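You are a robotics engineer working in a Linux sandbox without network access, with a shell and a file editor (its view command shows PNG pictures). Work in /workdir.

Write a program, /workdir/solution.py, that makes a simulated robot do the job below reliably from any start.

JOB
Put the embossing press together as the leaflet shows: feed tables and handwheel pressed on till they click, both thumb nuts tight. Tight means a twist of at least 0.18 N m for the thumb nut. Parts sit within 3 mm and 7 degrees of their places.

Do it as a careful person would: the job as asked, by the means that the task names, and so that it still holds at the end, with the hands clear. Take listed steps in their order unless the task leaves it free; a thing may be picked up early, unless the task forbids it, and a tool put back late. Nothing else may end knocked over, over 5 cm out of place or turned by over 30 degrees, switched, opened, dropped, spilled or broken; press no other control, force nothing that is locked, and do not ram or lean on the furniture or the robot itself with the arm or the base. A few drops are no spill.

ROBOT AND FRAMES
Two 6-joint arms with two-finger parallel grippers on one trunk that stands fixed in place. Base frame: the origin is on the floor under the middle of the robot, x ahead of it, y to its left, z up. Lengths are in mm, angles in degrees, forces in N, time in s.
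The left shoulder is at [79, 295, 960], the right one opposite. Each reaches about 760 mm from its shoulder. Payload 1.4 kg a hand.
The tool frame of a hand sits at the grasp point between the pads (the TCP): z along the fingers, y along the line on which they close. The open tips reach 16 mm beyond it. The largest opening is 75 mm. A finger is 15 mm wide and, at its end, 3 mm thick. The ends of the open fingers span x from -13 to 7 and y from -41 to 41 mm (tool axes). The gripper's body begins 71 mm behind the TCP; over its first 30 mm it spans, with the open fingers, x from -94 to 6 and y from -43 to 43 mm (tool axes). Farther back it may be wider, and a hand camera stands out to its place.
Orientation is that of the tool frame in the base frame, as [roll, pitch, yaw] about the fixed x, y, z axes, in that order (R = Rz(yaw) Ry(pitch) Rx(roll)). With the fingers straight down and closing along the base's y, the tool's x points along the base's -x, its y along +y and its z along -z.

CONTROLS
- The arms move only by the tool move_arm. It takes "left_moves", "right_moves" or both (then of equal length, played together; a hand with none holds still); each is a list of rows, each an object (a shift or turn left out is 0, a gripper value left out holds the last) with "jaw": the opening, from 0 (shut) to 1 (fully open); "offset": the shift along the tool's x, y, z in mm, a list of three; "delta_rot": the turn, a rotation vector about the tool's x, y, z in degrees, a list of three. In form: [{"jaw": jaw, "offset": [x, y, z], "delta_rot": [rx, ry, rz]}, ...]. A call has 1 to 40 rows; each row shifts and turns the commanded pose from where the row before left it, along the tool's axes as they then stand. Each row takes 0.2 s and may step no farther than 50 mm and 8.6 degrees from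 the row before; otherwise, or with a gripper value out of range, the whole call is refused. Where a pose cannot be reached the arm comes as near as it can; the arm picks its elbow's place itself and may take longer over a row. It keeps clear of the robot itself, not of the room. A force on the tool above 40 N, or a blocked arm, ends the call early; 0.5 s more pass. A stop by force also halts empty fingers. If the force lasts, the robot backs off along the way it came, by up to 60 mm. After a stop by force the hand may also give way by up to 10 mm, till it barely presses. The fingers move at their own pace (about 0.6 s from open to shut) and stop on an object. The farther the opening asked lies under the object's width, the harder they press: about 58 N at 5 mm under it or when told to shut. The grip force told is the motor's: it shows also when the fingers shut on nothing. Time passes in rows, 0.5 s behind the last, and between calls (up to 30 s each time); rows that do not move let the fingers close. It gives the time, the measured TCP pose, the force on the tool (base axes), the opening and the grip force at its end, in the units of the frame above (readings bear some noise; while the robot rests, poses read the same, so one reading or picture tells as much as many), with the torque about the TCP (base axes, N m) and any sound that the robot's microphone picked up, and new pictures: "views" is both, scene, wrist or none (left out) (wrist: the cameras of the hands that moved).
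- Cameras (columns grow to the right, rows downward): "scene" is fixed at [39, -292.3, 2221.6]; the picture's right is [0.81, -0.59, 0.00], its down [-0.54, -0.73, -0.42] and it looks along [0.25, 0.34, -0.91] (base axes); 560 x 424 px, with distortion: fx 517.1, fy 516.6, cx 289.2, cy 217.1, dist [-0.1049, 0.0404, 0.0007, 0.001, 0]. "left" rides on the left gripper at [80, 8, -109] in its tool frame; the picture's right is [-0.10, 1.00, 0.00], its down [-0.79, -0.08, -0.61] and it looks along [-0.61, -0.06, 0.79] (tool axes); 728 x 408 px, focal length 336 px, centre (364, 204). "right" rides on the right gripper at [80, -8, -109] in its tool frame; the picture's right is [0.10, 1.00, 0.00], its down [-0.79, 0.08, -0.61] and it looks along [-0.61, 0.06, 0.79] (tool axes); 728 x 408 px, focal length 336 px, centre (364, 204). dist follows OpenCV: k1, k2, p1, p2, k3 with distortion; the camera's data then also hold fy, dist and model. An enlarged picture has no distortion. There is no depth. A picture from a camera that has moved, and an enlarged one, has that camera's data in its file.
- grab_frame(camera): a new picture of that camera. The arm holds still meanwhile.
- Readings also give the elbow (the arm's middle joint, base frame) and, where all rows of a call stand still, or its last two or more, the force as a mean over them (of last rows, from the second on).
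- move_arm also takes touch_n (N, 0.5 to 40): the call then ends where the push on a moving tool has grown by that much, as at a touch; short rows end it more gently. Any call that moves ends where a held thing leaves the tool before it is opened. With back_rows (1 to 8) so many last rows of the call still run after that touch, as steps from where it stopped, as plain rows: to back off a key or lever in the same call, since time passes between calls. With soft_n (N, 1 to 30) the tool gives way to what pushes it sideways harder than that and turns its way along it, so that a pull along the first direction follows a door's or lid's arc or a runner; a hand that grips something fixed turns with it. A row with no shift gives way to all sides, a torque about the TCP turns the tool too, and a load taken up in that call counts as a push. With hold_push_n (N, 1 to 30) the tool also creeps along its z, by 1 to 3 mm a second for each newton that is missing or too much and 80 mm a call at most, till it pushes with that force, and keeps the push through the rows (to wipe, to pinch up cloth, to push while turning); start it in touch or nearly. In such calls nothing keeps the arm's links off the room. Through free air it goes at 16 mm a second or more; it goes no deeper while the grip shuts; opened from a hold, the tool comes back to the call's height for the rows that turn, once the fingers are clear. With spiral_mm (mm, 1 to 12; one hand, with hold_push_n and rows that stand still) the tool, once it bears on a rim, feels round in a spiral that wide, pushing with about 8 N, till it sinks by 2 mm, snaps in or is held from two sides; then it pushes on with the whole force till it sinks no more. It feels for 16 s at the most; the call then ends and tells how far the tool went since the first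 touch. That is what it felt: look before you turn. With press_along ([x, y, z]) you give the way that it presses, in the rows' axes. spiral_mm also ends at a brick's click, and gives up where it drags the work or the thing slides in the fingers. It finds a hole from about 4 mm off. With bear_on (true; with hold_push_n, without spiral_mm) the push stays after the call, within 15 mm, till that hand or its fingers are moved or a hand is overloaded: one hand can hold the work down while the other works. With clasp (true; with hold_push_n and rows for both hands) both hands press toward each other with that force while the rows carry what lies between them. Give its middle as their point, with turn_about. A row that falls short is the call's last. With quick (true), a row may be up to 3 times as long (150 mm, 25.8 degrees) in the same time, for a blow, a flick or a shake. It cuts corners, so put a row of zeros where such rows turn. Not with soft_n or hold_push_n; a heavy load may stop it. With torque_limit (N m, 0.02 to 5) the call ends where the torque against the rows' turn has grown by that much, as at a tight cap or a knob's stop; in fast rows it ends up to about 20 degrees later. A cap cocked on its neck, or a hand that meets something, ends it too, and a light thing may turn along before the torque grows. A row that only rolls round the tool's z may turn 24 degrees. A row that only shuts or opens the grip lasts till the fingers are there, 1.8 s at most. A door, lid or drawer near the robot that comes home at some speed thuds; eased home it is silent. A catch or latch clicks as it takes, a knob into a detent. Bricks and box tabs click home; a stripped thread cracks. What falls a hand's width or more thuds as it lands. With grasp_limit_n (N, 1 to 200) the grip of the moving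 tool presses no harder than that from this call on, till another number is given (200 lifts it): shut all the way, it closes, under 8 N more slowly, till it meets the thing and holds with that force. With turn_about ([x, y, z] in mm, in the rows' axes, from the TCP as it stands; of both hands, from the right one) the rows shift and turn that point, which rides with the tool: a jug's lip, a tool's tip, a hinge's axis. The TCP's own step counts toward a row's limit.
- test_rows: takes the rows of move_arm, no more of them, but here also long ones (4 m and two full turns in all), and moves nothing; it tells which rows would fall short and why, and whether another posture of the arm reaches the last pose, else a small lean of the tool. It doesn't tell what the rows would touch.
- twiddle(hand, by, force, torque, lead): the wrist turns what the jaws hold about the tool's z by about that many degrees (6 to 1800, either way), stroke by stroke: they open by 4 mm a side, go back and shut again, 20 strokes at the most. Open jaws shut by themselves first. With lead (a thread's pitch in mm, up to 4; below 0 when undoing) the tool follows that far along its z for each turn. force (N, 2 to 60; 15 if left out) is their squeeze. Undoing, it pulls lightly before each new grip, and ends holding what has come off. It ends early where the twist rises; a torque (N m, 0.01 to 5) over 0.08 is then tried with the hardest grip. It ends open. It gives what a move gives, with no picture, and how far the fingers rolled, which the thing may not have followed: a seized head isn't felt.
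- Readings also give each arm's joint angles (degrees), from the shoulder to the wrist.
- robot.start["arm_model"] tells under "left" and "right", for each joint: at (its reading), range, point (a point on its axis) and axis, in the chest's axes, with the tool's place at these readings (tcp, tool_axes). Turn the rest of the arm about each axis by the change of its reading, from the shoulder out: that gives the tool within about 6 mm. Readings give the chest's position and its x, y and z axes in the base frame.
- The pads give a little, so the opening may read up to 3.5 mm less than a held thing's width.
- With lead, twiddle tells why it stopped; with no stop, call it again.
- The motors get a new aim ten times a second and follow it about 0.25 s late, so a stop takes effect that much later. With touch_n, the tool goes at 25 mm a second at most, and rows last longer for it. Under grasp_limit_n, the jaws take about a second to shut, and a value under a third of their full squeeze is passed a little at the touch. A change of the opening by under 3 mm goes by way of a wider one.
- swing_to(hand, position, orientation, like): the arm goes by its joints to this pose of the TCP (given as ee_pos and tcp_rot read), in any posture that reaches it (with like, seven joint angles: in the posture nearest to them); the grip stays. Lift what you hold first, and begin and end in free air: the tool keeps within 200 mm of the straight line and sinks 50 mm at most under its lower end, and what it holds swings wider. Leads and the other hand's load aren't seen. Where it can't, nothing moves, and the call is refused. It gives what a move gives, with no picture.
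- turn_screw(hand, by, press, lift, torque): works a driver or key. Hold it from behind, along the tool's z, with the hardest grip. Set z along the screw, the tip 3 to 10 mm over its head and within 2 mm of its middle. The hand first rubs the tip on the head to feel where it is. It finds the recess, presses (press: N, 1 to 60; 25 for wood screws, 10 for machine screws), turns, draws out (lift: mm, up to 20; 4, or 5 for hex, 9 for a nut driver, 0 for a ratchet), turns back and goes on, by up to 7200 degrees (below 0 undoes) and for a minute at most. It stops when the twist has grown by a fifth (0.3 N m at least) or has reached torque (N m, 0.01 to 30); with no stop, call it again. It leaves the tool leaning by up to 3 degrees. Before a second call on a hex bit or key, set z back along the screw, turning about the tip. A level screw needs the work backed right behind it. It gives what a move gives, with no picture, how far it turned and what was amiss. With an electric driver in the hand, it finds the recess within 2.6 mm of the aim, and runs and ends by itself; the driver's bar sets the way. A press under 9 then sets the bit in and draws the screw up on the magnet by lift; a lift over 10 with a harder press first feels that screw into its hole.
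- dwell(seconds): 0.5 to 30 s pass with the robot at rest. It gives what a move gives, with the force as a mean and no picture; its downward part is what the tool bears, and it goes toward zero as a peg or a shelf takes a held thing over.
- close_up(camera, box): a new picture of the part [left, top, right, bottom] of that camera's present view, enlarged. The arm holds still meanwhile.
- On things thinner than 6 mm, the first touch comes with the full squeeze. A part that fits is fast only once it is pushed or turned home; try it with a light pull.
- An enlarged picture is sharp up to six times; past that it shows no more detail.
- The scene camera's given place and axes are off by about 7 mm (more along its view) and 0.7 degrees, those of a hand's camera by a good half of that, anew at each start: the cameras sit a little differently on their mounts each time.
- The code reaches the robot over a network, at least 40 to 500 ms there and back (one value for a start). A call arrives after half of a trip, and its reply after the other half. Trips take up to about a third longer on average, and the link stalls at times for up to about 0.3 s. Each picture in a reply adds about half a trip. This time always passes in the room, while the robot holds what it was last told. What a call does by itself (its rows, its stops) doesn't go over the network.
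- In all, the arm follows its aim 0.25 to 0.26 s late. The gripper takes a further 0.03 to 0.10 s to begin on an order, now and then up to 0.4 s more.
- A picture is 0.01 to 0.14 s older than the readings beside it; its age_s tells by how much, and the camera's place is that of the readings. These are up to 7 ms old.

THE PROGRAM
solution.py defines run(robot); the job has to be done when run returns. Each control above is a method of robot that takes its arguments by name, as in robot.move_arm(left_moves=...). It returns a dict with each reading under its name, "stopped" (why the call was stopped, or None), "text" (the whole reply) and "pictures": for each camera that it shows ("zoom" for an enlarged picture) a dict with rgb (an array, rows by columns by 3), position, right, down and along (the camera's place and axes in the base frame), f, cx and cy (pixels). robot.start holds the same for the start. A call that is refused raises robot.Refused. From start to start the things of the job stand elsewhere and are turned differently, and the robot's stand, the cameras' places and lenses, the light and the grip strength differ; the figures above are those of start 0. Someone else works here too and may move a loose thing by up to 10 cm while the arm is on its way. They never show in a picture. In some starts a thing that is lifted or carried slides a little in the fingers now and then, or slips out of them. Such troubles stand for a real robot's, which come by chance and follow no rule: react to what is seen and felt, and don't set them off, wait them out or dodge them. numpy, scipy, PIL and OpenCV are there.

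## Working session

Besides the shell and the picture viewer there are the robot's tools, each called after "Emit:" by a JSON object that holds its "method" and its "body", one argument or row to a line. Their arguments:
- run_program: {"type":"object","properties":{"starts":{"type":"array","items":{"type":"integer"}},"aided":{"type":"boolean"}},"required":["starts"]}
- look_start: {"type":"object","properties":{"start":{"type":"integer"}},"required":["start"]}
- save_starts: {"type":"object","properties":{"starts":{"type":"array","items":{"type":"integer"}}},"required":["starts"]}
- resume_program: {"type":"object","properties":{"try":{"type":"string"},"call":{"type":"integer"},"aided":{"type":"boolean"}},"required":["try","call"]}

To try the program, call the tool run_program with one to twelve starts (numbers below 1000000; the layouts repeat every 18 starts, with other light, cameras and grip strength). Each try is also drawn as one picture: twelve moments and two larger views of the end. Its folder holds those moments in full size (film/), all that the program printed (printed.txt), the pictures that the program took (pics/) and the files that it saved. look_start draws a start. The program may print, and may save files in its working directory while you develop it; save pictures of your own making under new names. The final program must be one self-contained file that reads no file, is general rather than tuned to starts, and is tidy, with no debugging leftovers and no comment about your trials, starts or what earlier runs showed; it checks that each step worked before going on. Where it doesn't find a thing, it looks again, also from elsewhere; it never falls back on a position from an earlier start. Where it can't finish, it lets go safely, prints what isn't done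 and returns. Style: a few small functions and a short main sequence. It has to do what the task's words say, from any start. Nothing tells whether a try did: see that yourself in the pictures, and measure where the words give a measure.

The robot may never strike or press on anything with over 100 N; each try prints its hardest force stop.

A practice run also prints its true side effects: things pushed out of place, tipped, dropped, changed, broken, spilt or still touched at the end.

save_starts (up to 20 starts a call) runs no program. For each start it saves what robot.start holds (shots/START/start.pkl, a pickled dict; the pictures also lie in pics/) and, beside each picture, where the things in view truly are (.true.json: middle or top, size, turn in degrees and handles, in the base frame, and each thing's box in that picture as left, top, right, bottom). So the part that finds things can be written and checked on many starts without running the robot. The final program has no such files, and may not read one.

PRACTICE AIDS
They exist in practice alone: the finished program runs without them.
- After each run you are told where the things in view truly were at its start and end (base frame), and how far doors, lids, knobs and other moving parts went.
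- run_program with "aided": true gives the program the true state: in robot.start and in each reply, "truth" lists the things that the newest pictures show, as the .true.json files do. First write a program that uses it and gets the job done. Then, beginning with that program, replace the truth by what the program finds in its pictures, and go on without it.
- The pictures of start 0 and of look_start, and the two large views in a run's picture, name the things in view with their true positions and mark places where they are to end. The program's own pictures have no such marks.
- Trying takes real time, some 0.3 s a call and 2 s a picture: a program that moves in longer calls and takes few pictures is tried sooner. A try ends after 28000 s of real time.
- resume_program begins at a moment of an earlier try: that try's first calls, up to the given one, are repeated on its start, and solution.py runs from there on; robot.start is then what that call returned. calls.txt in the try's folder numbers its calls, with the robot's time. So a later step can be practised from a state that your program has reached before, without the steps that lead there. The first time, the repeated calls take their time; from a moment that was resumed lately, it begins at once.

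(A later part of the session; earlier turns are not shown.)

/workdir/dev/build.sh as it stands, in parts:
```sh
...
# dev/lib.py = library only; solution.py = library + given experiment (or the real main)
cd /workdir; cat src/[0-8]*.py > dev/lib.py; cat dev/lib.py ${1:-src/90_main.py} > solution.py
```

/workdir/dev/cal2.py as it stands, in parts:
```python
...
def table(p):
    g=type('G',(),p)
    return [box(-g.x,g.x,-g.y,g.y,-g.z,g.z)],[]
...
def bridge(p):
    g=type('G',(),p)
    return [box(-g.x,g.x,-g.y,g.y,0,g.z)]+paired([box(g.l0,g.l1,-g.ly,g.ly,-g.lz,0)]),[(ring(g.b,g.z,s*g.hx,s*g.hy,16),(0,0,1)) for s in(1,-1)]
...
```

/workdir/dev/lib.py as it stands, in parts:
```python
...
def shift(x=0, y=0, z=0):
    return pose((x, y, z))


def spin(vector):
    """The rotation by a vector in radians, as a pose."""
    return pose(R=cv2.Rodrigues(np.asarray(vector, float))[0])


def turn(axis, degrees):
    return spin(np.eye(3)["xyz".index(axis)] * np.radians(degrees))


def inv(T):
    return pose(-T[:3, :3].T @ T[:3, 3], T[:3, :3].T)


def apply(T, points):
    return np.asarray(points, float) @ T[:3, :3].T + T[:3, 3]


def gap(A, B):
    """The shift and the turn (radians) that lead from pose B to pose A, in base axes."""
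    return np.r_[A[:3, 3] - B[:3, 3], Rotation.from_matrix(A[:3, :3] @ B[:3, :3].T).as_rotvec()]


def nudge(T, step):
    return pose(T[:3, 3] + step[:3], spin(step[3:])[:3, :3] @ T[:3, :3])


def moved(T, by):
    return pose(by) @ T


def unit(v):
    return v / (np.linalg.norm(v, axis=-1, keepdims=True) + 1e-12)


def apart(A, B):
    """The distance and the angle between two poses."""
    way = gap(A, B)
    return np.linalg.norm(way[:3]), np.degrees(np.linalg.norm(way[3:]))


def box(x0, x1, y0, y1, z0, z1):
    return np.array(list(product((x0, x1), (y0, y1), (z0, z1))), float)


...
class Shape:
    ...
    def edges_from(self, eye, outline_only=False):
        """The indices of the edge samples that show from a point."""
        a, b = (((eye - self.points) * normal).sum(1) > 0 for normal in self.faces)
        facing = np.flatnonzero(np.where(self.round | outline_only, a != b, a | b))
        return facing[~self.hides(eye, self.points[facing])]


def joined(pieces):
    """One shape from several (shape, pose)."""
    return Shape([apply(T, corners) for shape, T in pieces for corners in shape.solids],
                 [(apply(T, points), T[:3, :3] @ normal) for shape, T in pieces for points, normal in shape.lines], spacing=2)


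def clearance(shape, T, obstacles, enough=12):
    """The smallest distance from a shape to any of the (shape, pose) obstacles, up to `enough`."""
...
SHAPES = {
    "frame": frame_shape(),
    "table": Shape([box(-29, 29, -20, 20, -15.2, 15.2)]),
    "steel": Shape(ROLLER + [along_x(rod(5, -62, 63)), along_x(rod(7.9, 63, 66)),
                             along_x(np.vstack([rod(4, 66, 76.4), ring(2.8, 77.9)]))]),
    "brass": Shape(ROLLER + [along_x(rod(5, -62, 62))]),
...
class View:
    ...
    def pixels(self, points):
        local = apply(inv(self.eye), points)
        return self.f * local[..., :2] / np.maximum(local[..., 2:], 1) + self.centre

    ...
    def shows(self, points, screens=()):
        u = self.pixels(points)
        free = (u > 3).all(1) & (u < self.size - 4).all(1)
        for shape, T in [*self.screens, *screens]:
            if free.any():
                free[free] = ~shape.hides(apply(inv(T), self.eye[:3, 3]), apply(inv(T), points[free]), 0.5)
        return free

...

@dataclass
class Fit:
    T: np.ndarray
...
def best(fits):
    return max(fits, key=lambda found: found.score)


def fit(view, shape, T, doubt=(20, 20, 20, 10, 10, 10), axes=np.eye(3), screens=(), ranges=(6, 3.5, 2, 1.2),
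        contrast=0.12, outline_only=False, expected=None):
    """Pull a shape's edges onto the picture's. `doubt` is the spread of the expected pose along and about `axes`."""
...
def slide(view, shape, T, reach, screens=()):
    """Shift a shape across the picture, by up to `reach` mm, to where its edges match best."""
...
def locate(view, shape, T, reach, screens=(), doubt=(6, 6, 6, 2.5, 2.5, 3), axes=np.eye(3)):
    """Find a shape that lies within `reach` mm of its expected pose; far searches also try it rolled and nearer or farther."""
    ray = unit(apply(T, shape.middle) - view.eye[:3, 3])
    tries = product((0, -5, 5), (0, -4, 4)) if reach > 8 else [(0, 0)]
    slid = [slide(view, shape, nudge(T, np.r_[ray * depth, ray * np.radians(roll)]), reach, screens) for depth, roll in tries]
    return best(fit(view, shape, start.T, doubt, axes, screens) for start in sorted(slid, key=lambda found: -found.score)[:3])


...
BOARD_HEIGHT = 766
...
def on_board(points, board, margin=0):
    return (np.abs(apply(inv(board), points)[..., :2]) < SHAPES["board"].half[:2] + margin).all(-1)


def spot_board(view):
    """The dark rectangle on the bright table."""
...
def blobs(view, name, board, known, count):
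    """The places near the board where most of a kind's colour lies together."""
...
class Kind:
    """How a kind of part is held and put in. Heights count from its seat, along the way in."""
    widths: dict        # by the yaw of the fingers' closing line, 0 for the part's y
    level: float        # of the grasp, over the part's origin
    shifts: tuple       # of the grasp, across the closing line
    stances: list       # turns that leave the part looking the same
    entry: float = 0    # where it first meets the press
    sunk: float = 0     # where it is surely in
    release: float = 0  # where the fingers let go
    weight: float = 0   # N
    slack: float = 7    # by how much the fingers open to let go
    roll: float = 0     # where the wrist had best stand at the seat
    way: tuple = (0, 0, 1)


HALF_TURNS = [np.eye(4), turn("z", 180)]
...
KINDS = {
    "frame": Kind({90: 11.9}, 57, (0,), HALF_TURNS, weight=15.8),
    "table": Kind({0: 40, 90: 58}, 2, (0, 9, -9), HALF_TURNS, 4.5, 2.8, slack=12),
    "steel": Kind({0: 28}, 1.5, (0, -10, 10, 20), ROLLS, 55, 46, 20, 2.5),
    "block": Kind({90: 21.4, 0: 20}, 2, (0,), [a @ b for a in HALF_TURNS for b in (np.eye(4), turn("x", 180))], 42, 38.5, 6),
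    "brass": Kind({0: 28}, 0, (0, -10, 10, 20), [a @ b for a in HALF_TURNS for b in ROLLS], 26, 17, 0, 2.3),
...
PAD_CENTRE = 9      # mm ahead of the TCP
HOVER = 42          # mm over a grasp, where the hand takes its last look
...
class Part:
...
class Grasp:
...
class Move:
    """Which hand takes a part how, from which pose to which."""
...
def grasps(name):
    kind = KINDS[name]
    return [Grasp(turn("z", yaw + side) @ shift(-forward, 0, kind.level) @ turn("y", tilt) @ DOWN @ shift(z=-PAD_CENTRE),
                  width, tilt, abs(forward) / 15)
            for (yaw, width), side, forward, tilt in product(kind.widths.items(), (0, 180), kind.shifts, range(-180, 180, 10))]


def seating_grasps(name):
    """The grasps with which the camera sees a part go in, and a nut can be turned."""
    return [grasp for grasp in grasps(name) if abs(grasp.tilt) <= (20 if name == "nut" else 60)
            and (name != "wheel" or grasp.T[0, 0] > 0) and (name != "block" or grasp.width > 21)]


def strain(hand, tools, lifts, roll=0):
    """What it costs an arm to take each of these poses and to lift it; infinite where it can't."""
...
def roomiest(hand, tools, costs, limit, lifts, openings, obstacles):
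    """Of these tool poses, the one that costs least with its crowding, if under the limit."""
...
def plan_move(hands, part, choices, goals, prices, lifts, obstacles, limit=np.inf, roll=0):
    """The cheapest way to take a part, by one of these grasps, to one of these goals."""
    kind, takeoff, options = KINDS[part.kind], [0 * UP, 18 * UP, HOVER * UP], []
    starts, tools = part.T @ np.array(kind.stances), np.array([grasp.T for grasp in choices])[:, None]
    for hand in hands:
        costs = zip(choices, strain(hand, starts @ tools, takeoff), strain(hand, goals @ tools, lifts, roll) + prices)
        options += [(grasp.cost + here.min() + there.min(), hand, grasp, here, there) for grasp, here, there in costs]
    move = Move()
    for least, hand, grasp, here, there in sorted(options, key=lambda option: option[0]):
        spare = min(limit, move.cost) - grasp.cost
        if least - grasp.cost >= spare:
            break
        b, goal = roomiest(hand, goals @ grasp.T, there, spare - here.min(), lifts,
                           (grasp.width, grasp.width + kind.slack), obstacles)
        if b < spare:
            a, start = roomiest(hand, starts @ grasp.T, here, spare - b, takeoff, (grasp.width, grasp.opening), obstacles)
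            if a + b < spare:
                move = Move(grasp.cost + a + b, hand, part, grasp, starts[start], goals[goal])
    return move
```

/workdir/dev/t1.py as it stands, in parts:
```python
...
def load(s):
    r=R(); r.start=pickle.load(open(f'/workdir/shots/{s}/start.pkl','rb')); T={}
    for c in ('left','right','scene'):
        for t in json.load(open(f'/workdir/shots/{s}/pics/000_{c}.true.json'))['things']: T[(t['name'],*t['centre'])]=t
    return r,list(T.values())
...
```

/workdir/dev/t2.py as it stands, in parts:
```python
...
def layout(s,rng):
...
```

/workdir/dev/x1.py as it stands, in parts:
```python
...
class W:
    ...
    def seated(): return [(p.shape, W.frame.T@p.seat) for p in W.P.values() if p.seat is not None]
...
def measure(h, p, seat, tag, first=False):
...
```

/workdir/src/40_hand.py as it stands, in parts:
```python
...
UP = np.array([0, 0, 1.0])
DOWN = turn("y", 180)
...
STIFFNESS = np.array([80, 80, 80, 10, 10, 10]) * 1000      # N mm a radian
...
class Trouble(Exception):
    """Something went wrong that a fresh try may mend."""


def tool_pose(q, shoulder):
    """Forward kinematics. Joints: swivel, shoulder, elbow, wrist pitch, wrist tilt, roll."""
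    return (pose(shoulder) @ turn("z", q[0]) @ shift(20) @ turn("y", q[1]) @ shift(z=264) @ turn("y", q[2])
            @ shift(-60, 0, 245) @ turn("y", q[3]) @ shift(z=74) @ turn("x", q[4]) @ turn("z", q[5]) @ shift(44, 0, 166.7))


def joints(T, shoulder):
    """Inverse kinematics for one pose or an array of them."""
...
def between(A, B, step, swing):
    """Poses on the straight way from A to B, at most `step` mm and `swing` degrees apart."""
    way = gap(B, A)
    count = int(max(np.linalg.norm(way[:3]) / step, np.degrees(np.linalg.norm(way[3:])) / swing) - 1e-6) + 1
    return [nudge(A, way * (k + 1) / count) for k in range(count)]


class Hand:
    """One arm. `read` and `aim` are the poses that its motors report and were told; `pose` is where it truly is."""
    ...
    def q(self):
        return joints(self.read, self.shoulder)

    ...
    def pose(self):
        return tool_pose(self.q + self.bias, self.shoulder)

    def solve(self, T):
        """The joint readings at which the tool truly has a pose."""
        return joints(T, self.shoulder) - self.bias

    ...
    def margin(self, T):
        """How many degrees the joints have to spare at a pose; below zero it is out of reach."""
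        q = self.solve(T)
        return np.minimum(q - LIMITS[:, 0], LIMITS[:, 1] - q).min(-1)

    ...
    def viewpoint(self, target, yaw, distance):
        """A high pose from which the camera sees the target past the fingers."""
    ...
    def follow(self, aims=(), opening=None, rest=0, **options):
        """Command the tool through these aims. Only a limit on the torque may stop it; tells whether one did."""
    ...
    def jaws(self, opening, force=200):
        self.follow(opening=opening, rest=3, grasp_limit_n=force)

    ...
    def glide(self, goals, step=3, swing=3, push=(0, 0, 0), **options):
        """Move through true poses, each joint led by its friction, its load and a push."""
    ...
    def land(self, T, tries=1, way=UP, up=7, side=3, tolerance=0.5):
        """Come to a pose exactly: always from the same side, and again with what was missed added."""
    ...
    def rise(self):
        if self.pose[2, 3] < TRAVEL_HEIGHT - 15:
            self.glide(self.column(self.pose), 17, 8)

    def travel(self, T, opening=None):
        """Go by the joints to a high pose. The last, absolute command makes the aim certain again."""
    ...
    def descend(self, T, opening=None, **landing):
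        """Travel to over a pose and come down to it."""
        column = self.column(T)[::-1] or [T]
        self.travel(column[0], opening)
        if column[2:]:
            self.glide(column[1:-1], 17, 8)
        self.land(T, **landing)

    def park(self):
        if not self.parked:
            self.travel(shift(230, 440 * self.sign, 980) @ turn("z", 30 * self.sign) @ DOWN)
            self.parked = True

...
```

```bash
cd /workdir && python3 - <<'E'
p='src/50_plan.py'; s=open(p).read()
s=s.replace("    level: float        # of the grasp, over the part's origin\n","    centres: list       # the points that the pads may close on\n")
s=s.replace('Kind({90: 11.9}, 57, (0,), HALF_TURNS, weight=15.8)','Kind({90: 11.9}, [(50, 0, 57), (-50, 0, 57)], (0,), [np.eye(4)], weight=15.8, slack=20)')
import re
s=re.sub(r'\}, (2|1\.5|0|5|1), \(',lambda m:'}, [(0, 0, %s)], ('%m[1],s)
s=s.replace("55, 46, 20, 2.5","55, 46, 22, 2.5")
s=s.replace('''    return [Grasp(turn("z", yaw + side) @ shift(-forward, 0, kind.level) @ turn("y", tilt) @ DOWN @ shift(z=-PAD_CENTRE),
                  width, tilt, abs(forward) / 15)
            for (yaw, width), side, forward, tilt in product(kind.widths.items(), (0, 180), kind.shifts, range(-180, 180, 10))]''',
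'''    return [Grasp(pose(centre) @ turn("z", yaw + side) @ shift(-forward) @ turn("y", tilt) @ DOWN @ shift(z=-PAD_CENTRE),
                  width, tilt, abs(forward) / 15)
            for (yaw, width), centre, side, forward, tilt
            in product(kind.widths.items(), kind.centres, (0, 180), kind.shifts, range(-180, 180, 10))]''')
s=s.replace('''def seating_grasps(name):
    """The grasps with which the camera sees a part go in, and a nut can be turned."""
    return [grasp for grasp in grasps(name) if abs(grasp.tilt) <= (20 if name == "nut" else 60)''','''def working_grasps(name):
    """The grasps with which the camera sees a part go in, a nut can be turned and the frame hangs well."""
    return [grasp for grasp in grasps(name) if abs(grasp.tilt) <= (20 if name in ("nut", "frame") else 50)''')
s=s.replace('''    for hand in hands:
        costs = zip(choices, strain(hand, starts @ tools, takeoff), strain(hand, goals @ tools, lifts, roll) + prices)
        options += [(grasp.cost + here.min() + there.min(), hand, grasp, here, there) for grasp, here, there in costs]
''','''    for hand in hands:
        picks = strain(hand, starts @ tools, takeoff)
        usable = np.flatnonzero(picks.min(1) < limit)
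        for k, there in zip(usable, strain(hand, goals @ tools[usable], lifts, roll) + prices):
            options.append((choices[k].cost + picks[k].min() + there.min(), hand, choices[k], picks[k], there))
''')
open(p,'w').write(s)

p='src/30_search.py'; s=open(p).read()
s=s[:s.index('@dataclass\nclass Look')]+'''def lying(shape, R, floor):
    """The pose of a shape that is turned so and touches the floor, over the origin."""
    return shift(z=floor - apply(R, shape.corners)[:, 2].min()) @ R


def recognise(view, name, shape, place, board, known):
    """The best fit of a shape near a place, of all the ways in which it can lie."""
    eye, look, slid = view.eye[:3, 3], LOOKS[name], []
    floor = board[2, 3] - (0 if on_board(place, board, 15) else 6)
    for rest, period in look.rests:
        for yaw in np.arange(0, period, 10 if shape.radius > 60 else 15):
            T = lying(shape, turn("z", yaw) @ rest, floor)
            middle = apply(T, shape.middle)
            T = moved(T, place + (eye - place) * (middle - place)[2] / (eye - place)[2] - middle)
            slid.append(slide(view, shape, T, look.size / 2, known))
    return best(fit(view, shape, start.T, (12, 12, 12, 9, 9, 9), screens=known, ranges=(9, 6, 3.5, 2, 1.2))
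                for start in sorted(slid, key=lambda found: -found.score)[:8])


def lettering(view, frame):
    """Evidence that the maker's name is on the side of the frame that the leaflet shows in front."""
    evidence = 0
    for side in (-1, 1):
        face = apply(frame, [(x, 66 * side, z) for x in np.arange(-24, 24, 0.7) for z in (4.5, 5.5, 6.5, 7.5, 8.5)])
        facing = unit(view.eye[:3, 3] - face.mean(0)) @ frame[:3, 1] * side
        if facing > 0.15 and view.shows(face).mean() > 0.8:
            x, y = view.pixels(face[view.shows(face)]).round().astype(int).T
            red, green, _ = view.image[y, x].T
            evidence -= side * facing * (1 if np.mean(green - red < 0.22) > 0.15 else -1)
    return evidence


@dataclass
class Look:
    """How a kind of thing looks when it lies about."""
    tint: str
    size: float
    middle: float           # the height of its middle over the board
    sure: float = 0.5       # the score from which a fit counts
    rests: tuple = ()       # the ways it can lie, each with the turn after which it looks the same


LEVEL = np.eye(4)
LOOKS = {
    "frame": Look("teal", 110, 25, 0.5, [(LEVEL, 180)]),
    "bridge": Look("teal", 60, 15, 0.5, [(LEVEL, 180)]),
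    "wheel": Look("purple", 45, 24, 0.5, [(LEVEL, 360)]),
    "nut": Look("purple", 28, 9, 0.5, [(LEVEL, 30), (turn("x", 31), 360)]),
    "brass": Look("yellow", 45, 14, 0.5, [(LEVEL, 180)]),
    "steel": Look("pale", 50, 14, 0.5, [(LEVEL, 360)]),
    "table": Look("pale", 50, 15, 0.5, [(LEVEL, 180)]),
    "block": Look("black", 24, 9, 0.4, [(LEVEL, 180), (turn("x", 36), 360), (turn("y", 45), 360), (turn("y", 90), 180),
                                        (turn("x", 90), 180)]),
    "rest": Look("yellow", 45, 10),
}
'''
open(p,'w').write(s)

open('src/60_scene.py','w').write('''

# ---------------------------------------------------------------- what is where

KIT = {"bridge": 1, "wheel": 1, "nut": 2, "brass": 1, "steel": 1, "table": 2, "block": 2}
WORKPLACE = np.array([440, 0, BOARD_HEIGHT])    # in front of the robot
STATIONS = [(0, -10, 150, 0), (1, -10, -210, 0), (1, 20, -120, 70), (0, 20, 120, -70), (1, -60, -30, 0), (0, -60, 0, 0),
            (1, 20, -280, -60), (0, 0, 220, 50), (1, 60, -200, 100), (0, 60, 0, -100)]   # hand, x and y on the board, yaw


class Scene:
    """The hands, and all that they have found."""

    def __init__(self, robot):
        self.hands = [Hand(robot, side) for side in ("left", "right")]
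        self.board, self.frame, self.press = Part("board", None), Part("frame", None), SHAPES["frame"]
        self.loose, self.seated, self.rests, self.sightings = [], [], [], []

    def things(self, but=None):
        """The (shape, pose) of all that stands on the table."""
        parts = [part for part in (self.frame, *self.loose) if part is not but and part.grip is None and part.T is not None]
        return [(part.shape, part.T) for part in parts] + [(part.shape, self.frame.T @ part.seat) for part in self.seated]

    def obstacles(self, but=None):
        return [(SHAPES[name], self.board.T) for name in ("bench", "board", "leaflet")] + self.things(but)

    def missing(self, kind):
        return KIT[kind] - sum(part.kind == kind for part in self.loose + self.seated)

    def seat(self, part, seat):
        part.seat = seat
        self.loose.remove(part)
        self.seated.append(part)
        self.press = joined([(self.frame.shape, np.eye(4))] + [(part.shape, part.seat) for part in self.seated])

    def make_way_for(self, hand):
        self.hands[hand is self.hands[0]].park()

    def visit(self, hand, target, yaw=0, distance=400):
        """Bring a hand's camera to bear on a place; tells whether it could."""
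        T = hand.viewpoint(np.array(target, float), yaw, distance)
        if T is not None:
            self.make_way_for(hand)
            hand.travel(T)
        return T is not None

    def survey(self):
        """Find the board and the frame, learn from them how far the arms misread, and find the parts."""
        front = sum(self.calibrate(hand) for hand in self.hands)
        if self.frame.T is None or not front:
            raise Trouble("the press frame was not found")
        if front < 0:
            self.frame.T = self.frame.T @ turn("z", 180)
        self.search()

    def calibrate(self, hand):
        """Look at the board and the frame from several sides. Gives the evidence for the frame's front."""
        for x, y, yaw in ((0, 60, 0), (60, -60, 0), (-60, 120, -40), (0, 0, 40)):
            middle = WORKPLACE if self.board.T is None else self.board.T[:3, 3]
            if self.visit(hand, middle + [x, y * hand.sign, 0], yaw * hand.sign, 450):
                found = spot_board(hand.look())
                if found.score > 0.4 and found.count > 190:
                    self.learn(hand, self.board, found)
                    if self.frame.T is not None or self.find_press(hand):
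                        break
        evidence = 0
        for yaw in (-10, -95) if self.frame.T is not None else ():
            if self.visit(hand, self.frame.T[:3, 3] + 30 * UP, yaw * hand.sign, 290):
                view, found = self.sight_press(hand, 30)
                if found.score > LOOKS["frame"].sure:
                    evidence += lettering(view, found.T)
                    self.learn(hand, self.frame, found)
        return evidence

    def learn(self, hand, landmark, found):
        """Add a sighting, and adjust the joints' biases and the landmarks to all sightings."""
        spread = np.linalg.inv(found.weight / 12 + np.eye(6) * 1e-4) + np.diag(np.repeat([1.5, np.radians(0.4)], 3) ** 2)
        self.sightings.append((hand, hand.q, landmark, inv(hand.pose) @ found.T, np.linalg.cholesky(np.linalg.inv(spread)).T))
        if landmark.T is None:
            landmark.T = found.T
        marks = [mark for mark in (self.board, self.frame) if mark.T is not None]

        def unpack(x):
            x = x.reshape(-1, 6)
            return dict(zip(self.hands, x)), {mark: nudge(mark.T, step) for mark, step in zip(marks, x[2:])}

        def misfit(x):
            bias, at = unpack(x)
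            errors = [root @ gap(tool_pose(q + bias[arm], arm.shoulder) @ seen, at[mark]) for arm, q, mark, seen, root in self.sightings]
            level = [(at[mark][2] - [0, 0, 1, BOARD_HEIGHT]) / [tilt, tilt, 1, 2] for mark, tilt in zip(marks, (0.001, 0.03))]
            return np.concatenate(errors + level + [bias[arm] / [1, 1, 1, 3, 3, 3] for arm in self.hands])

        start = np.concatenate([arm.bias for arm in self.hands] + [np.zeros(6)] * len(marks))
        bias, at = unpack(least_squares(misfit, start, x_scale="jac", max_nfev=12).x)
        for arm in self.hands:
            arm.bias = bias[arm]
        for mark in marks:
            mark.T = at[mark]

    def sight_press(self, hand, reach, focus=None):
        """A picture of the press, and its fit near where it is expected."""
        view = hand.look(apply(self.frame.T, self.press.corners if focus is None else focus), 10 + reach)
        hiding = [(part.shape, hand.pose @ part.grip) for part in self.loose if part is hand.held]
        return view, locate(view, self.press, self.frame.T, reach, hiding)

    def find_press(self, hand):
        """Search the hand's view for the press; tells whether it is there."""
        for place in blobs(hand.look(), "frame", self.board.T, (), 2):
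            view = hand.look(place + box(-90, 90, -90, 90, -25, 70), 0)
            found = recognise(view, "frame", self.press, place, self.board.T, ())
            if found.score > LOOKS["frame"].sure:
                flipped = self.frame.T is not None and found.T[:3, 0] @ self.frame.T[:3, 0] < 0
                self.frame.T = found.T @ turn("z", 180 * flipped)
                return True
        return False

    def search(self, near=None):
        """Look from one place after another until no part is missing."""
        stations = [(self.hands[k], apply(self.board.T, (x, y, 0)), yaw) for k, x, y, yaw in STATIONS]
        if near is not None:
            stations.insert(0, (self.hands[int(near[1] < 0)], [*near[:2], BOARD_HEIGHT], 0))
        for hand, target, yaw in stations:
            if any(map(self.missing, KIT)) and self.visit(hand, target, yaw):
                wide = hand.look()
                for kind in KIT:
                    self.collect(hand, wide, kind)
                self.rests += [(SHAPES["rest"], shift(*place[:2], BOARD_HEIGHT))
                               for place in blobs(wide, "rest", self.board.T, self.things() + self.rests, 4)]

    def collect(self, hand, wide, kind):
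        """Take a close look at each patch of a missing part's colour."""
        shape = SHAPES[kind]
        for place in blobs(wide, kind, self.board.T, self.things(), 5):
            if not self.missing(kind):
                return
            view = hand.look(place + box(-1, 1, -1, 1, -0.3, 0.3) * (shape.radius + 8), 5)
            found = recognise(view, kind, shape, place, self.board.T, self.things())
            if found.score > LOOKS[kind].sure and self.plausible(view, shape, found):
                self.loose.append(Part(kind, found.T))

    def plausible(self, view, shape, found):
        """Whether a fit is mostly in sight, rests on the table and leaves room for all that is known."""
        whole = len(shape.edges_from(apply(inv(found.T), view.eye[:3, 3])))
        lowest = apply(found.T, shape.corners)[:, 2].min()
        return (found.count > 0.7 * whole and abs(lowest - BOARD_HEIGHT) < 22
                and clearance(shape, found.T, self.things(), 1) > -2)
''')

open('src/70_handling.py','w').write('''

# ---------------------------------------------------------------- picking and placing

def plan_seating(scene, part, seats, limit):
    """The cheapest move of a part straight into one of these seats."""
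    kind, frame = KINDS[part.kind], scene.frame.T
    way, goals = frame[:3, :3] @ kind.way, np.array([frame @ seat @ stance for seat in seats for stance in kind.stances])
    lifts = [way * height for height in (kind.release, kind.release + 12, kind.entry + 14)]
    others = [thing for thing in scene.obstacles(part) if thing[1] is not getattr(part, "former", None)]
    move = plan_move(scene.hands, part, working_grasps(part.kind), goals, 0, lifts, others, limit, kind.roll)
    move.seat = move.hand and inv(frame) @ move.goal
    return move


def free_spots(scene, part, count=6):
    """Bare places on the board, some way apart, those easiest to reach first."""
    spots = apply(scene.board.T, list(product(range(-80, 81, 20), range(-240, 241, 20), [0])))
    taken = np.vstack([apply(T, shape.points[::3]) for shape, T in scene.things(part) + scene.rests])
    room = np.linalg.norm(spots[:, None, :2] - taken[:, :2], axis=2).min(1) - part.shape.radius
    room = np.minimum(room, np.linalg.norm(spots - scene.frame.T[:3, 3], axis=1) - 85 - part.shape.radius)
    cost = (45 - room).clip(min=0) * 6 + np.linalg.norm(spots[:, :2] - [340, 0], axis=1)
    chosen = []
    for k in np.argsort(cost):
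        if room[k] > 10 and len(chosen) < count and all(np.linalg.norm(spots[k] - spot) > 50 for spot in chosen):
            chosen.append(spots[k])
    return chosen


def layings(scene, part, rests):
    """Poses in which a part may be laid on the board."""
    yaw = np.degrees(np.arctan2(scene.frame.T[1, 0], scene.frame.T[0, 0]))
    return [moved(lying(part.shape, turn("z", yaw + aside) @ rest, 0), spot)
            for spot, aside, rest in product(free_spots(scene, part), (0, 60, -60), rests)]


def plan_staging(scene, part, seats):
    """The cheapest move of a part to a bare place from which it can go in, or failing that onto another side."""
    kind, goals, prices, start = KINDS[part.kind], [], [], part.T
    tips = [LEVEL] + [turn(axis, degrees) for axis in "xy" for degrees in (14, -14) if start[2, 2] < 0.5]
    for part.T in layings(scene, part, [LEVEL]):
        onward = plan_seating(scene, part, seats, 18).cost
        for tip, stance in product(tips, kind.stances) if onward < np.inf else ():
            goals.append(moved(lying(part.shape, pose(R=part.T[:3, :3]) @ tip @ stance, 0), [*part.T[:2, 3], scene.board.T[2, 3]]))
            prices.append(onward + 3 * (tip is not LEVEL))
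    part.T = start
    if start[2, 2] < -0.5:
        sides = layings(scene, part, [turn(axis, degrees) for axis in "xy" for degrees in (100, -100)])
        goals, prices = goals + sides, prices + [40] * len(sides)
    if not goals:
        return Move()
    return plan_move(scene.hands, part, grasps(part.kind), np.array(goals), np.array(prices), [0 * UP, 30 * UP], scene.obstacles(part))


def choose(scene, kind, seats):
    """The next move for a part of this kind: straight in if that is comfortable, else by way of the board."""
    parts = [part for part in scene.loose if part.kind == kind]
    for plan in (lambda part: plan_seating(scene, part, seats, 13), lambda part: plan_staging(scene, part, seats),
                 lambda part: plan_seating(scene, part, seats, np.inf)):
        move = min(map(plan, parts), key=lambda move: move.cost, default=Move())
        if move.hand:
            return move
    raise Trouble(f"no {kind} can be reached" if parts else f"no {kind} was found")


def pick(scene, move):
    """Look at a part from close by, take it and make sure that it is held."""
    hand, part, grasp = move.hand, move.part, move.grasp
    across = (move.start @ grasp.T)[:3, 1]
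    way = unit(UP - across * across[2])
    scene.make_way_for(hand)
    hand.descend(moved(move.start @ grasp.T, way * HOVER), grasp.opening)
    view = hand.look(apply(move.start, part.shape.corners), 35)
    found = locate(view, part.shape, move.start, 18, scene.things(part), (10, 10, 8, 5, 5, 8))
    if found.score < LOOKS[part.kind].sure:
        raise Lost(part, f"the {part.kind} is not where it was")
    part.T = found.T
    distance, degrees = apart(found.T, move.start)
    if distance > 15 or degrees > 14:
        raise Trouble(f"the {part.kind} lies otherwise than it seemed")
    hand.land(part.T @ grasp.T, 2, way, up=10, side=1, tolerance=2)
    hand.jaws(0)
    if not -3.5 < hand.width - grasp.width < 2:
        hand.jaws(grasp.opening)
        raise Lost(part, f"the fingers missed the {part.kind}")
    part.grip, hand.held = inv(grasp.T), part
    part.grip[[0, 2], 3] = (inv(hand.pose) @ part.T)[[0, 2], 3]
    return way


def lift(hand, way):
    hand.glide([moved(hand.pose, way * 24)], 6)
    hand.rise()


def let_go(hand, opening):
    """Hand the weight over, open, and draw the fingers out straight."""
    part, hand.held = hand.held, None
    part.T, part.grip, here = hand.pose @ part.grip, None, hand.pose
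    hand.glide([here] * 3)
    hand.jaws(opening)
    hand.glide([moved(here, UP * 30)], 4)


def put_down(hand, goal):
    """Set the held part on the board."""
    tool = goal @ inv(hand.held.grip)
    hand.descend(moved(tool, UP * 8))
    hand.glide([moved(tool, -UP * 3)], 2)
    part = hand.held
    let_go(hand, min(75, hand.width + 14))
    part.T = goal


def frame_discomfort(T):
    """How awkward it is for the arms to work on a frame that stands so."""
    yaw = np.degrees(np.arctan2(-T[1, 0], -T[0, 0]))     # 0 where the stub points at the robot, 90 where to its right
    return (max(0, T[0, 3] - 400) / 45) ** 2 + ((T[1, 3] - 30) / 75) ** 2 + (max(0, abs(yaw - 55) - 38) / 15) ** 2


def plan_carry(scene):
    """The move and the path that bring the frame to a handier place, if there is one."""
    frame, others = scene.frame, scene.things(scene.frame) + scene.rests
    goals = [scene.board.T @ shift(x, y, 0.8) @ turn("z", yaw)
             for x, y, yaw in product(range(-70, 71, 14), range(-168, 169, 14), range(-180, -74, 15))]
    costs = [frame_discomfort(T) + np.dot(apart(T, frame.T), (0.004, 0.008)) for T in goals]
    choice = frame_discomfort(frame.T) - 2.5, None, None
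    for k in np.argsort(costs):
        if costs[k] >= choice[0]:
            break
        room = clearance(frame.shape, goals[k], others, 45)
        cost = costs[k] + ((45 - room) / 16) ** 2
        if room > 8 and cost < choice[0] - 0.2:
            move = plan_move(scene.hands, frame, working_grasps("frame"), goals[k][None], 0, [0 * UP, 30 * UP], scene.obstacles(frame))
            for height in (8, 25, 42, 60) if move.hand else ():
                path = [moved(T, UP * height) for T in [frame.T, *between(frame.T, goals[k], 10, 6)]]
                if (move.hand.margin(np.array(path) @ move.grasp.T).min() > 3
                        and all(clearance(frame.shape, T, others, 6) >= 6 for T in path[1:])):
                    choice = cost, move, path
                    break
    return choice[1:]


def position_frame(scene):
    """Stand the frame where both arms reach all its seats."""
    move, path = plan_carry(scene)
    if move:
        hand = move.hand
        pick(scene, move)
        tools = [T @ inv(scene.frame.grip) for T in path]
        hand.glide([hand.pose, hand.pose, moved(hand.pose, path[0][:3, 3] - move.start[:3, 3])], rest=1)
        hand.glide([*tools[1:], moved(move.goal @ inv(scene.frame.grip), -2 * UP)], 7, 4)
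        let_go(hand, move.grasp.width + KINDS["frame"].slack)
        scene.frame.T = move.goal
        refind_press(scene, hand)


def refind_press(scene, hand):
    """Look for the press where it was, and then all over the board."""
    for arm, yaw, distance in ((hand, 0, 290), *product(scene.hands, (-10, -70), [400])):
        if scene.visit(arm, scene.frame.T[:3, 3] + 30 * UP, yaw * arm.sign, distance):
            found = scene.sight_press(arm, 25)[1]
            if found.score > LOOKS["frame"].sure:
                scene.frame.T = found.T
                return
            if scene.find_press(arm):
                return
    raise Trouble("the press was not found")
''')
s=open('src/70_handling.py').read()
s=s.replace('''    others = [thing for thing in scene.obstacles(part) if thing[1] is not getattr(part, "former", None)]
''','').replace("goals, 0, lifts, others, limit","goals, 0, lifts, scene.obstacles(part), limit")
open('src/70_handling.py','w').write(s)
p='src/40_hand.py'; s=open(p).read()
s=s.replace('''may mend."""
''','''may mend."""


class Lost(Trouble):
    """A part has to be looked for again."""

    def __init__(self, part, reason):
        super().__init__(reason)
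        self.part = part
''')
open(p,'w').write(s)

open('src/80_fitting.py','w').write('''

# ---------------------------------------------------------------- putting parts in

TIGHT = 0.42        # N m as read at the wrist, whose own friction is up to 0.1
LIGHT_GRIP = 8      # N: enough to run a nut down, too little to strip it
ASIDE = [(0, 0), (1.2, 0), (-1.2, 0), (0, 1.2), (0, -1.2), (2.4, 0), (-2.4, 0), (0, 0)]


class Fitting:
    """A held part on its way into its seat."""

    def __init__(self, scene, move):
        self.scene, self.hand, self.part, self.grasp, self.seat = scene, move.hand, move.part, move.grasp, move.seat
        self.kind = KINDS[self.part.kind]

    @property
    def way(self):
        return self.scene.frame.T[:3, :3] @ self.kind.way

    def place(self, height):
        """The part's pose at a height over its seat."""
        return moved(self.scene.frame.T @ self.seat, self.way * height)

    def tool(self, height):
        return self.place(height) @ inv(self.part.grip)

    def height(self, T=None):
        """How far a pose, or else the held part, is from the seat along the way in."""
        return gap(self.hand.pose @ self.part.grip if T is None else T, self.place(0))[:3] @ self.way

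    def gauge(self, reach=5):
        """Measure in one picture how the part sits in the fingers and where the press stands."""
        scene, hand, shape = self.scene, self.hand, self.part.shape
        press, held, axes = [(scene.press, scene.frame.T)], hand.pose @ self.part.grip, hand.pose[:3, :3]
        view = hand.look(np.vstack([apply(held, shape.corners), apply(scene.frame.T, box(-60, 60, -50, 50, 12, 70))]), reach)
        starts = [(0, 0, 0), (2.5, 2, 0), (-2.5, -2, 0), (2, -2.5, 0), (-2, 2.5, 0)] + [(0, 0, 7), (0, 0, -7)] * (reach > 8)
        found = best(fit(view, shape, nudge(held, np.r_[axes @ (x, 0, z), axes[:, 1] * np.radians(tilt)]), (3, 1, 3, 1.5, 6, 2.5),
                         axes, press, (8, 4, 2, 1.2), expected=held) for x, z, tilt in starts)
        frame = locate(view, scene.press, scene.frame.T, reach, [(shape, found.T)])
        if found.score < 0.4 or frame.score < 0.4:
            raise Trouble(f"the {self.part.kind} can't be made out over the press")
        self.part.grip, scene.frame.T = inv(hand.pose) @ found.T, frame.T

    def approach(self):
        """Bring the part to just short of the press."""
        near = self.kind.entry + 13
        self.hand.descend(moved(self.tool(near), UP * 25 * (1 - self.way[2])))
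        self.gauge(18)
        if self.hand.margin(self.tool(self.kind.release)) < 1:
            raise Trouble(f"the {self.part.kind} has shifted in the fingers")

    def hover(self, goal):
        """Come to a pose that depends on the measurements, until these agree."""
        for _ in range(3):
            self.hand.land(goal(), 3, self.way, up=6)
            self.gauge()
            miss = gap(goal(), self.hand.pose)[:3]
            if np.linalg.norm(miss - self.way * (miss @ self.way)) < 1:
                return

    def peck(self, asides=ASIDE):
        """Lower the part lightly, a little to one side each time that it meets the rim. Yields each time that it is in."""
        for ahead, across in asides:
            y = self.hand.pose[:3, 1]
            aside = ahead * np.cross(self.way, y) + across * y
            self.hover(lambda: moved(self.tool(self.kind.entry + 2.5), aside))
            self.hand.glide([moved(self.tool(self.kind.sunk - 3), aside)], 2, push=-1.5 * self.way)
            if self.height() < self.kind.sunk:
                yield
        raise Trouble(f"the {self.part.kind} does not go in")

    def dip(self):
        """Lead a roller in with its near end low, so that its collars find their way between the uprights."""
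        def dipped(height, back, degrees=6):
            T = self.place(height)
            near = T[:3, 0] * np.sign(T[:3, 0] @ self.hand.pose[:3, 0])
            end = T[:3, 3] + 43 * near
            return pose(end - back * near) @ spin(np.cross(UP, near) * np.radians(degrees)) @ pose(-end) @ self.tool(height)

        entry = self.kind.entry
        for _ in range(3):
            self.hover(lambda: dipped(entry + 2, 3))
            self.hand.glide([dipped(entry - 8, 3), dipped(entry - 9, -2.5)], 2)
            self.hand.glide([dipped(entry - 20, -2, 4), self.tool(self.kind.release + 1)], 4)
            self.gauge()
            if self.height() < self.kind.release + 6 and apart(self.hand.pose, self.tool(0))[1] < 4:
                return
            self.hand.glide([moved(self.hand.pose, UP * (entry + 6 - self.height()))], 4)
        raise Trouble(f"the {self.part.kind} roller does not go in")

    def clicked(self):
        return self.hand.heard.rfind("snap") > self.hand.heard.rfind("pop")

    def press(self, forces):
        """Push harder and harder until it clicks."""
        here = self.hand.pose
        for force in forces:
            if not self.clicked():
                self.hand.glide([here] * 3, push=-force * self.way, rest=1)

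    def release(self):
        let_go(self.hand, min(75, self.grasp.width + self.kind.slack))

    def sight(self, expected, doubt=(2, 2, 3, 2, 2, 2), reach=5, focus=None):
        """Look at the press and at the part that has been let go in it."""
        scene, before = self.scene, self.scene.frame.T
        view, frame = scene.sight_press(self.hand, reach, focus)
        if frame.score > 0.4:
            scene.frame.T = frame.T
        T = scene.frame.T @ inv(before) @ expected
        return best(fit(view, self.part.shape, moved(T, self.way * up) @ stance, doubt, screens=[(scene.press, scene.frame.T)])
                    for up, stance in product((0, 3), [turn("z", a) for a in (0, 10, 20)] if self.part.kind == "nut" else [LEVEL]))

    def confirm(self):
        """See that the part sits in its place."""
        found = self.sight(self.place(0), (2, 2, 3, 2, 2, 10 if self.part.kind == "nut" else 2))
        if found.score < 0.35:
            raise Lost(self.part, f"the {self.part.kind} is not in the press")
        self.part.T = found.T
        if apart(found.T, self.place(0))[0] > 3:
            raise Trouble(f"the {self.part.kind} does not sit right")
        self.scene.seat(self.part, self.seat)


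def fit_table(job):
    """Lower it into its pocket, and click it home from above with the fingertips."""
    next(job.peck())
    top = moved(job.tool(0), UP * 20.2)
    job.release()
    for _ in range(2):
        if not job.clicked():
            job.hand.jaws(6)
            job.hand.land(moved(top, UP * 4), 2, tolerance=1.5)
            job.hand.glide([top], 2)
            job.press((3, 6, 9, 13, 18))
            job.hand.glide([moved(top, UP * 20)], 4)
    job.hand.jaws(job.grasp.opening)
    job.part.T = job.place(1)
    if not job.clicked():
        raise Trouble("the feed table does not click")


def fit_roller(job):
    job.dip()
    job.release()


def fit_loosely(job):
    """A bearing block or the bridge."""
    next(job.peck())
    job.hand.glide([job.tool(job.kind.release)], 4)
    job.release()


def fit_wheel(job):
    """Slide it onto the stub and push until it clicks."""
    for _ in job.peck():
        job.hand.glide([job.tool(0)], 2)
        job.press((3, 6, 9, 13, 18))
        if job.clicked():
            return job.release()


class Wrench:
    """A hand that turns a nut on its stud, stroke by stroke."""

    def __init__(self, job):
        self.job, self.hand, self.height = job, job.hand, job.height()

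    def stroke(self, grip):
        """The longest reachable run of tool poses round the stud, clockwise."""
        tools = np.array([self.job.place(self.height) @ turn("z", -yaw) @ grip for yaw in np.arange(0, 720, 7.5)])
        reachable = np.r_[False, self.hand.margin(tools) > 6, False]
        runs = np.flatnonzero(np.diff(reachable)).reshape(-1, 2)
        return list(tools[slice(*runs[np.diff(runs).argmax()])])

    def rest_of(self, stroke):
        """The poses of a stroke that lie ahead of the hand."""
        return [T for T in stroke if self.hand.solve(T)[5] > self.hand.q[5] + 2]

    def start(self):
        """Turn the nut that is still held, and pull lightly to see whether the thread has taken it."""
        job, hand = self.job, self.hand
        hand.glide(self.rest_of(self.stroke(inv(job.part.grip))), 20, 8, push=-1.5 * UP, rest=1)
        here = hand.pose
        hand.glide([moved(here, 4 * UP)], 2, push=1.5 * UP, rest=1)
        if hand.pose[2, 3] - here[2, 3] > 2.5:
            hand.glide([moved(here, 8 * UP)])
            hand.glide([moved(T, 8 * UP) for T in self.stroke(inv(job.part.grip))[:1:-1]], 20, 8)
            return False
        hand.glide([here] * 2)
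        hand.held = job.part.grip = None
        return True

    def wind_back(self):
        """Open, go back to the start of a stroke and look how high the nut stands; tells how far it has sunk."""
        job, hand, grip = self.job, self.hand, turn("y", -15) @ DOWN @ shift(z=-10)
        hand.jaws(job.grasp.width + job.kind.slack)
        stroke = self.stroke(grip)
        hand.glide([T for T in stroke[::-1] if hand.solve(T)[5] < hand.q[5]] or stroke[:1], 20, 8)
        hand.trim += 0.5 * (hand.solve(stroke[0]) - hand.q)
        found = job.sight(job.place(self.height), (0.5, 0.5, 3, 2, 2, 10), 8, apply(job.seat, box(-35, 35, -35, 35, -40, 15)))
        if found.score < 0.4:
            raise Lost(job.part, "the thumb nut is off its stud")
        before, self.height, job.part.T = self.height, job.height(found.T), found.T
        self.turn = self.stroke(grip)
        hand.glide(self.turn[:1] * 2)
        return before - self.height

    def run_down(self):
        self.hand.jaws(0, LIGHT_GRIP)
        self.hand.glide(self.turn[1:], 20, 8, push=-UP, rest=1)

    def tighten(self):
        """Turn slowly with the full grip; tells whether the twist came up."""
        hand, stud = self.hand, self.job.place(0)
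        hand.jaws(0)
        for _ in range(60):
            degrees = np.clip((TIGHT + 0.05 - hand.torque[2]) / np.radians(STIFFNESS[5] / 1000), 0.7, 2.5)
            hand.follow([stud @ turn("z", -degrees) @ inv(stud) @ hand.aim], rest=1)
            if hand.torque[2] > TIGHT:
                hand.glide([hand.pose] * 2)
                return True
        return False


def fit_nut(job):
    """Start it on its thread, run it down with a light grip, and tighten it by measure."""
    wrench = next(wrench for wrench in (Wrench(job) for _ in job.peck()) if wrench.start())
    for _ in range(22):
        sunk = wrench.wind_back()
        if sunk > 0.3 or wrench.height > 2:
            wrench.run_down()
        elif wrench.tighten():
            job.hand.jaws(job.grasp.width + job.kind.slack)
            return job.hand.glide([moved(job.hand.pose, 30 * UP)], 4)
    raise Trouble("the thumb nut does not get tight")
''')

open('src/90_main.py','w').write('''

# ---------------------------------------------------------------- the job

def both(seat):
    return [seat, turn("z", 180) @ seat]


STEPS = [("table", "feed tables", fit_table, both(shift(0, 37.1, 27.5))),
         ("steel", "steel roller", fit_roller, [shift(z=30.2)]),
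         ("block", "bearing blocks", fit_loosely, both(shift(50, 0, 44.7))),
         ("brass", "brass roller", fit_roller, [shift(z=59.2)]),
         ("bridge", "bridge bar", fit_loosely, [shift(z=77.2)]),
         ("nut", "thumb nuts", fit_nut, both(shift(50, 13.5, 95.2))),
         ("wheel", "handwheel", fit_wheel, [shift(75, 0, 30.2)])]


def free_hands(scene):
    """Lay down whatever is still held, and lift the hands clear."""
    for hand in scene.hands:
        part = hand.held
        if part and hand.width < min(KINDS[part.kind].widths.values()) - 6:
            hand.held = part.grip = None
            scene.loose.remove(part)
        elif part is scene.frame:
            let_go(hand, 32)
        elif part:
            hand.glide([moved(hand.pose, 12 * (scene.frame.T[:3, :3] @ KINDS[part.kind].way))])
            goals = np.array([T @ stance for T in layings(scene, part, [LEVEL]) for stance in KINDS[part.kind].stances])
            tools = goals @ inv(part.grip)
            _, k = roomiest(hand, tools, strain(hand, tools, [0 * UP, 30 * UP]), np.inf, [0 * UP], (round(hand.width) + 14,), scene.obstacles())
            put_down(hand, goals[k])
        hand.rise()


def recover(scene, trouble):
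    """Get back to a state that is known."""
    print("Trouble:", trouble)
    hand = min(scene.hands, key=lambda hand: hand.parked)
    where = hand.pose[:3, 3]
    if isinstance(trouble, Lost) and trouble.part in scene.loose:
        scene.loose.remove(trouble.part)
    free_hands(scene)
    refind_press(scene, hand)
    scene.search(where)


def install(scene, kind, procedure, seats):
    """One move: a part of this kind goes into a free seat, or to where it can be taken better."""
    move = choose(scene, kind, seats)
    lift(move.hand, pick(scene, move))
    if move.seat is None:
        return put_down(move.hand, move.goal)
    move.hand.heard = ""
    job = Fitting(scene, move)
    job.approach()
    procedure(job)
    job.confirm()


def persist(scene, action, done, tries=10):
    """Repeat an action until it has done its work, with a recovery after each trouble."""
    for _ in range(tries):
        if done():
            return
        try:
            action()
        except Trouble as trouble:
            recover(scene, trouble)
    if not done():
        raise Trouble("too many tries")


def run(robot):
    scene, todo = Scene(robot), list(STEPS)

    def free(seats):
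        return [seat for seat in seats if all(apart(seat, part.seat)[0] > 5 for part in scene.seated)]

    try:
        scene.survey()
        persist(scene, lambda: position_frame(scene), lambda: plan_carry(scene)[0] is None, 3)
        for kind, _, procedure, seats in STEPS:
            persist(scene, lambda: install(scene, kind, procedure, free(seats)), lambda: not free(seats))
            todo.pop(0)
        print("The press is put together.")
    except Trouble as trouble:
        print(f"Not done: {', '.join(step[1] for step in todo)} ({trouble}).")
        free_hands(scene)
    for hand in scene.hands:
        hand.park()
''')
E
cat src/[0-9]*.py > dev/lib.py; sed -i 's/seating_grasps/working_grasps/' dev/t2.py dev/t3.py; cat > dev/t4.py <<'E'
"""offline: whole plan on true layouts"""
from t2 import layout
from t1 import *
def sim(s,rng,flip=False):
    H,B,F,P=layout(s,rng); r,_=load(s); sc=Scene(r); sc.board.T=B; sc.frame.T=F; sc.loose=P; t=time.time()
    sc.rests=[(SHAPES['rest'],B@shift(75,-195))]
    m,path=plan_carry(sc); out=[f'{s:2d} {F[:2,3].round()} d{frame_discomfort(F):.1f}']
    if m:
        sc.frame.T=m.goal; out.append(f'carry {m.hand.side[0]}{m.grasp.tilt} c{m.cost:.1f} to {m.goal[:2,3].round()} y{np.degrees(np.arctan2(m.goal[1,0],m.goal[0,0])):.0f} d{frame_discomfort(m.goal):.1f} room{clearance(SHAPES["frame"],m.goal,sc.things(sc.frame)+sc.rests,45):.0f} h{path[0][2,3]-F[2,3]:.0f} ({time.time()-t:.0f}s)')
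    for kind,_,_,seats in STEPS:
        for i in range(7):
            free=[x for x in seats if all(apart(x,p.seat)[0]>5 for p in sc.seated)]
            if not free: break
            try: m=choose(sc,kind,free)
            except Trouble as e: out.append('FAIL '+kind); sc.seat([p for p in sc.loose if p.kind==kind][0],free[0]); continue
            out.append(f'{kind[:2]}{">" if m.seat is None else " "}{m.hand.side[0]}{m.cost:.0f}')
            if m.seat is None: m.part.T=moved(lying(m.part.shape,turn('z',np.degrees(np.arctan2(m.goal[1,0],m.goal[0,0]))),766),[*m.goal[:2,3],0]) if abs(m.goal[2,2])>.9 else m.goal
            else: sc.seat(m.part,m.seat)
    print('|'.join(out),round(time.time()-t),flush=True)
for s in map(int,sys.argv[1:]): sim(s,np.random.default_rng(s))
E
export OMP_NUM_THREADS=1; (python3 dev/t4.py 0 1 2 3 4 5 6 7 8 > /tmp/a.txt 2>&1 & python3 dev/t4.py 9 10 11 12 13 14 15 16 17 > /tmp/b.txt 2>&1; wait); cat /tmp/a.txt /tmp/b.txt
```

```text
 0 [480. 100.] d4.0|ta l2|ta r3|st l3|bl>r6|bl l4|bl>l12|bl l5|br l1|br r4|nu l1|FAIL nut|wh r7 25
 1 [501.  65.] d59.0|carry r-20 c1.2 to [437.  22.] y-180 d2.0 room33 h8 (2s)|ta l1|ta l3|st l3|bl l4|bl>r11|bl l10|br l1|br r1|nu r1|nu l4|FAIL wheel 16
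 2 [590. -46.] d18.9|ta r7|FAIL table|st>l10|st r9|FAIL block|FAIL block|br>l6|br r5|br>r8|br r4|FAIL nut|FAIL nut|wh r8 23
 3 [573. -43.] d183.0|carry r-20 c2.7 to [509. -36.] y-90 d6.6 room16 h8 (3s)|ta l3|ta r4|st l7|bl r6|FAIL block|br l5|br r2|nu r5|nu r7|wh r8 7
 4 [445. -24.] d2.4|ta r2|ta r3|st r5|bl r4|bl r7|br l1|br r1|nu r1|nu r3|FAIL wheel 10
 5 [407.  69.] d61.1|carry r-10 c0.6 to [339.  50.] y-150 d0.1 room25 h25 (1s)|ta l0|ta r2|st l3|bl r5|bl l6|br l1|br r0|nu r1|nu l2|FAIL wheel 13
 6 [465.  30.] d96.8|carry r-20 c3.3 to [437.  22.] y-90 d0.7 room31 h8 (1s)|ta l2|ta l4|st l3|bl l4|bl r6|br l1|br r1|nu r2|nu l4|wh r7 5
 7 [562. 147.] d15.4|carry l-20 c1.1 to [375. -26.] y-90 d0.6 room39 h42 (0s)|ta l0|ta l4|st l3|bl l4|FAIL block|br l1|br r1|nu l1|nu r5|wh r7 8
 8 [449.  24.] d22.4|carry l0 c0.6 to [423.  22.] y-90 d0.3 room35 h8 (0s)|ta l2|ta l4|st l3|bl l4|FAIL block|br l1|br r0|nu l1|nu r1|wh r7 10
 9 [ 530. -112.] d12.8|ta r3|ta r5|st r5|bl r4|FAIL block|br r8|br r1|nu r1|FAIL nut|wh>r7|wh r7 14
10 [514.  89.] d107.0|carry l-10 c3.2 to [431. 100.] y-180 d2.6 room33 h8 (1s)|ta l0|ta l1|st l3|bl l7|bl>l6|bl l4|br l1|br r3|nu r3|nu>r8|nu l1|FAIL wheel 24
11 [389.  58.] d0.1|ta l0|ta r4|st l3|bl r4|bl l5|br l1|br r0|nu r1|nu l1|wh r7 5
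12 [380.   0.] d0.2|ta r3|ta>l3|ta l3|st l3|bl r5|bl l8|br l1|br r0|nu r1|nu r4|wh r7 15
13 [519.  -1.] d8.6|carry l-20 c1.2 to [473.  14.] y-150 d2.7 room26 h8 (3s)|ta l3|ta r3|st l4|bl r4|FAIL block|br l2|br r1|nu r1|nu>r12|nu l4|wh r7 15
14 [437. -38.] d5.8|carry r0 c0.2 to [415. -36.] y-165 d0.9 room35 h8 (1s)|ta r0|ta r2|st r3|bl r4|FAIL block|br l1|br r2|nu r1|nu r2|FAIL wheel 18
15 [ 528. -113.] d13.9|carry r0 c0.5 to [487. -72.] y-165 d5.6 room20 h8 (3s)|ta r1|ta r2|st r5|bl r6|FAIL block|br l5|br r1|nu r1|nu>r16|nu r8|wh>r7|wh r7 15
16 [505.  60.] d11.0|carry l-10 c0.5 to [475.  36.] y-90 d2.8 room44 h8 (0s)|ta l4|ta l6|st l3|bl r6|FAIL block|br l5|FAIL bridge|nu r3|nu>l12|nu l1|wh r7 9
17 [430. -50.] d1.6|ta r1|ta l3|st l4|bl l6|bl r6|br l2|br r1|nu r1|nu r6|wh>r7|wh r7 7
```

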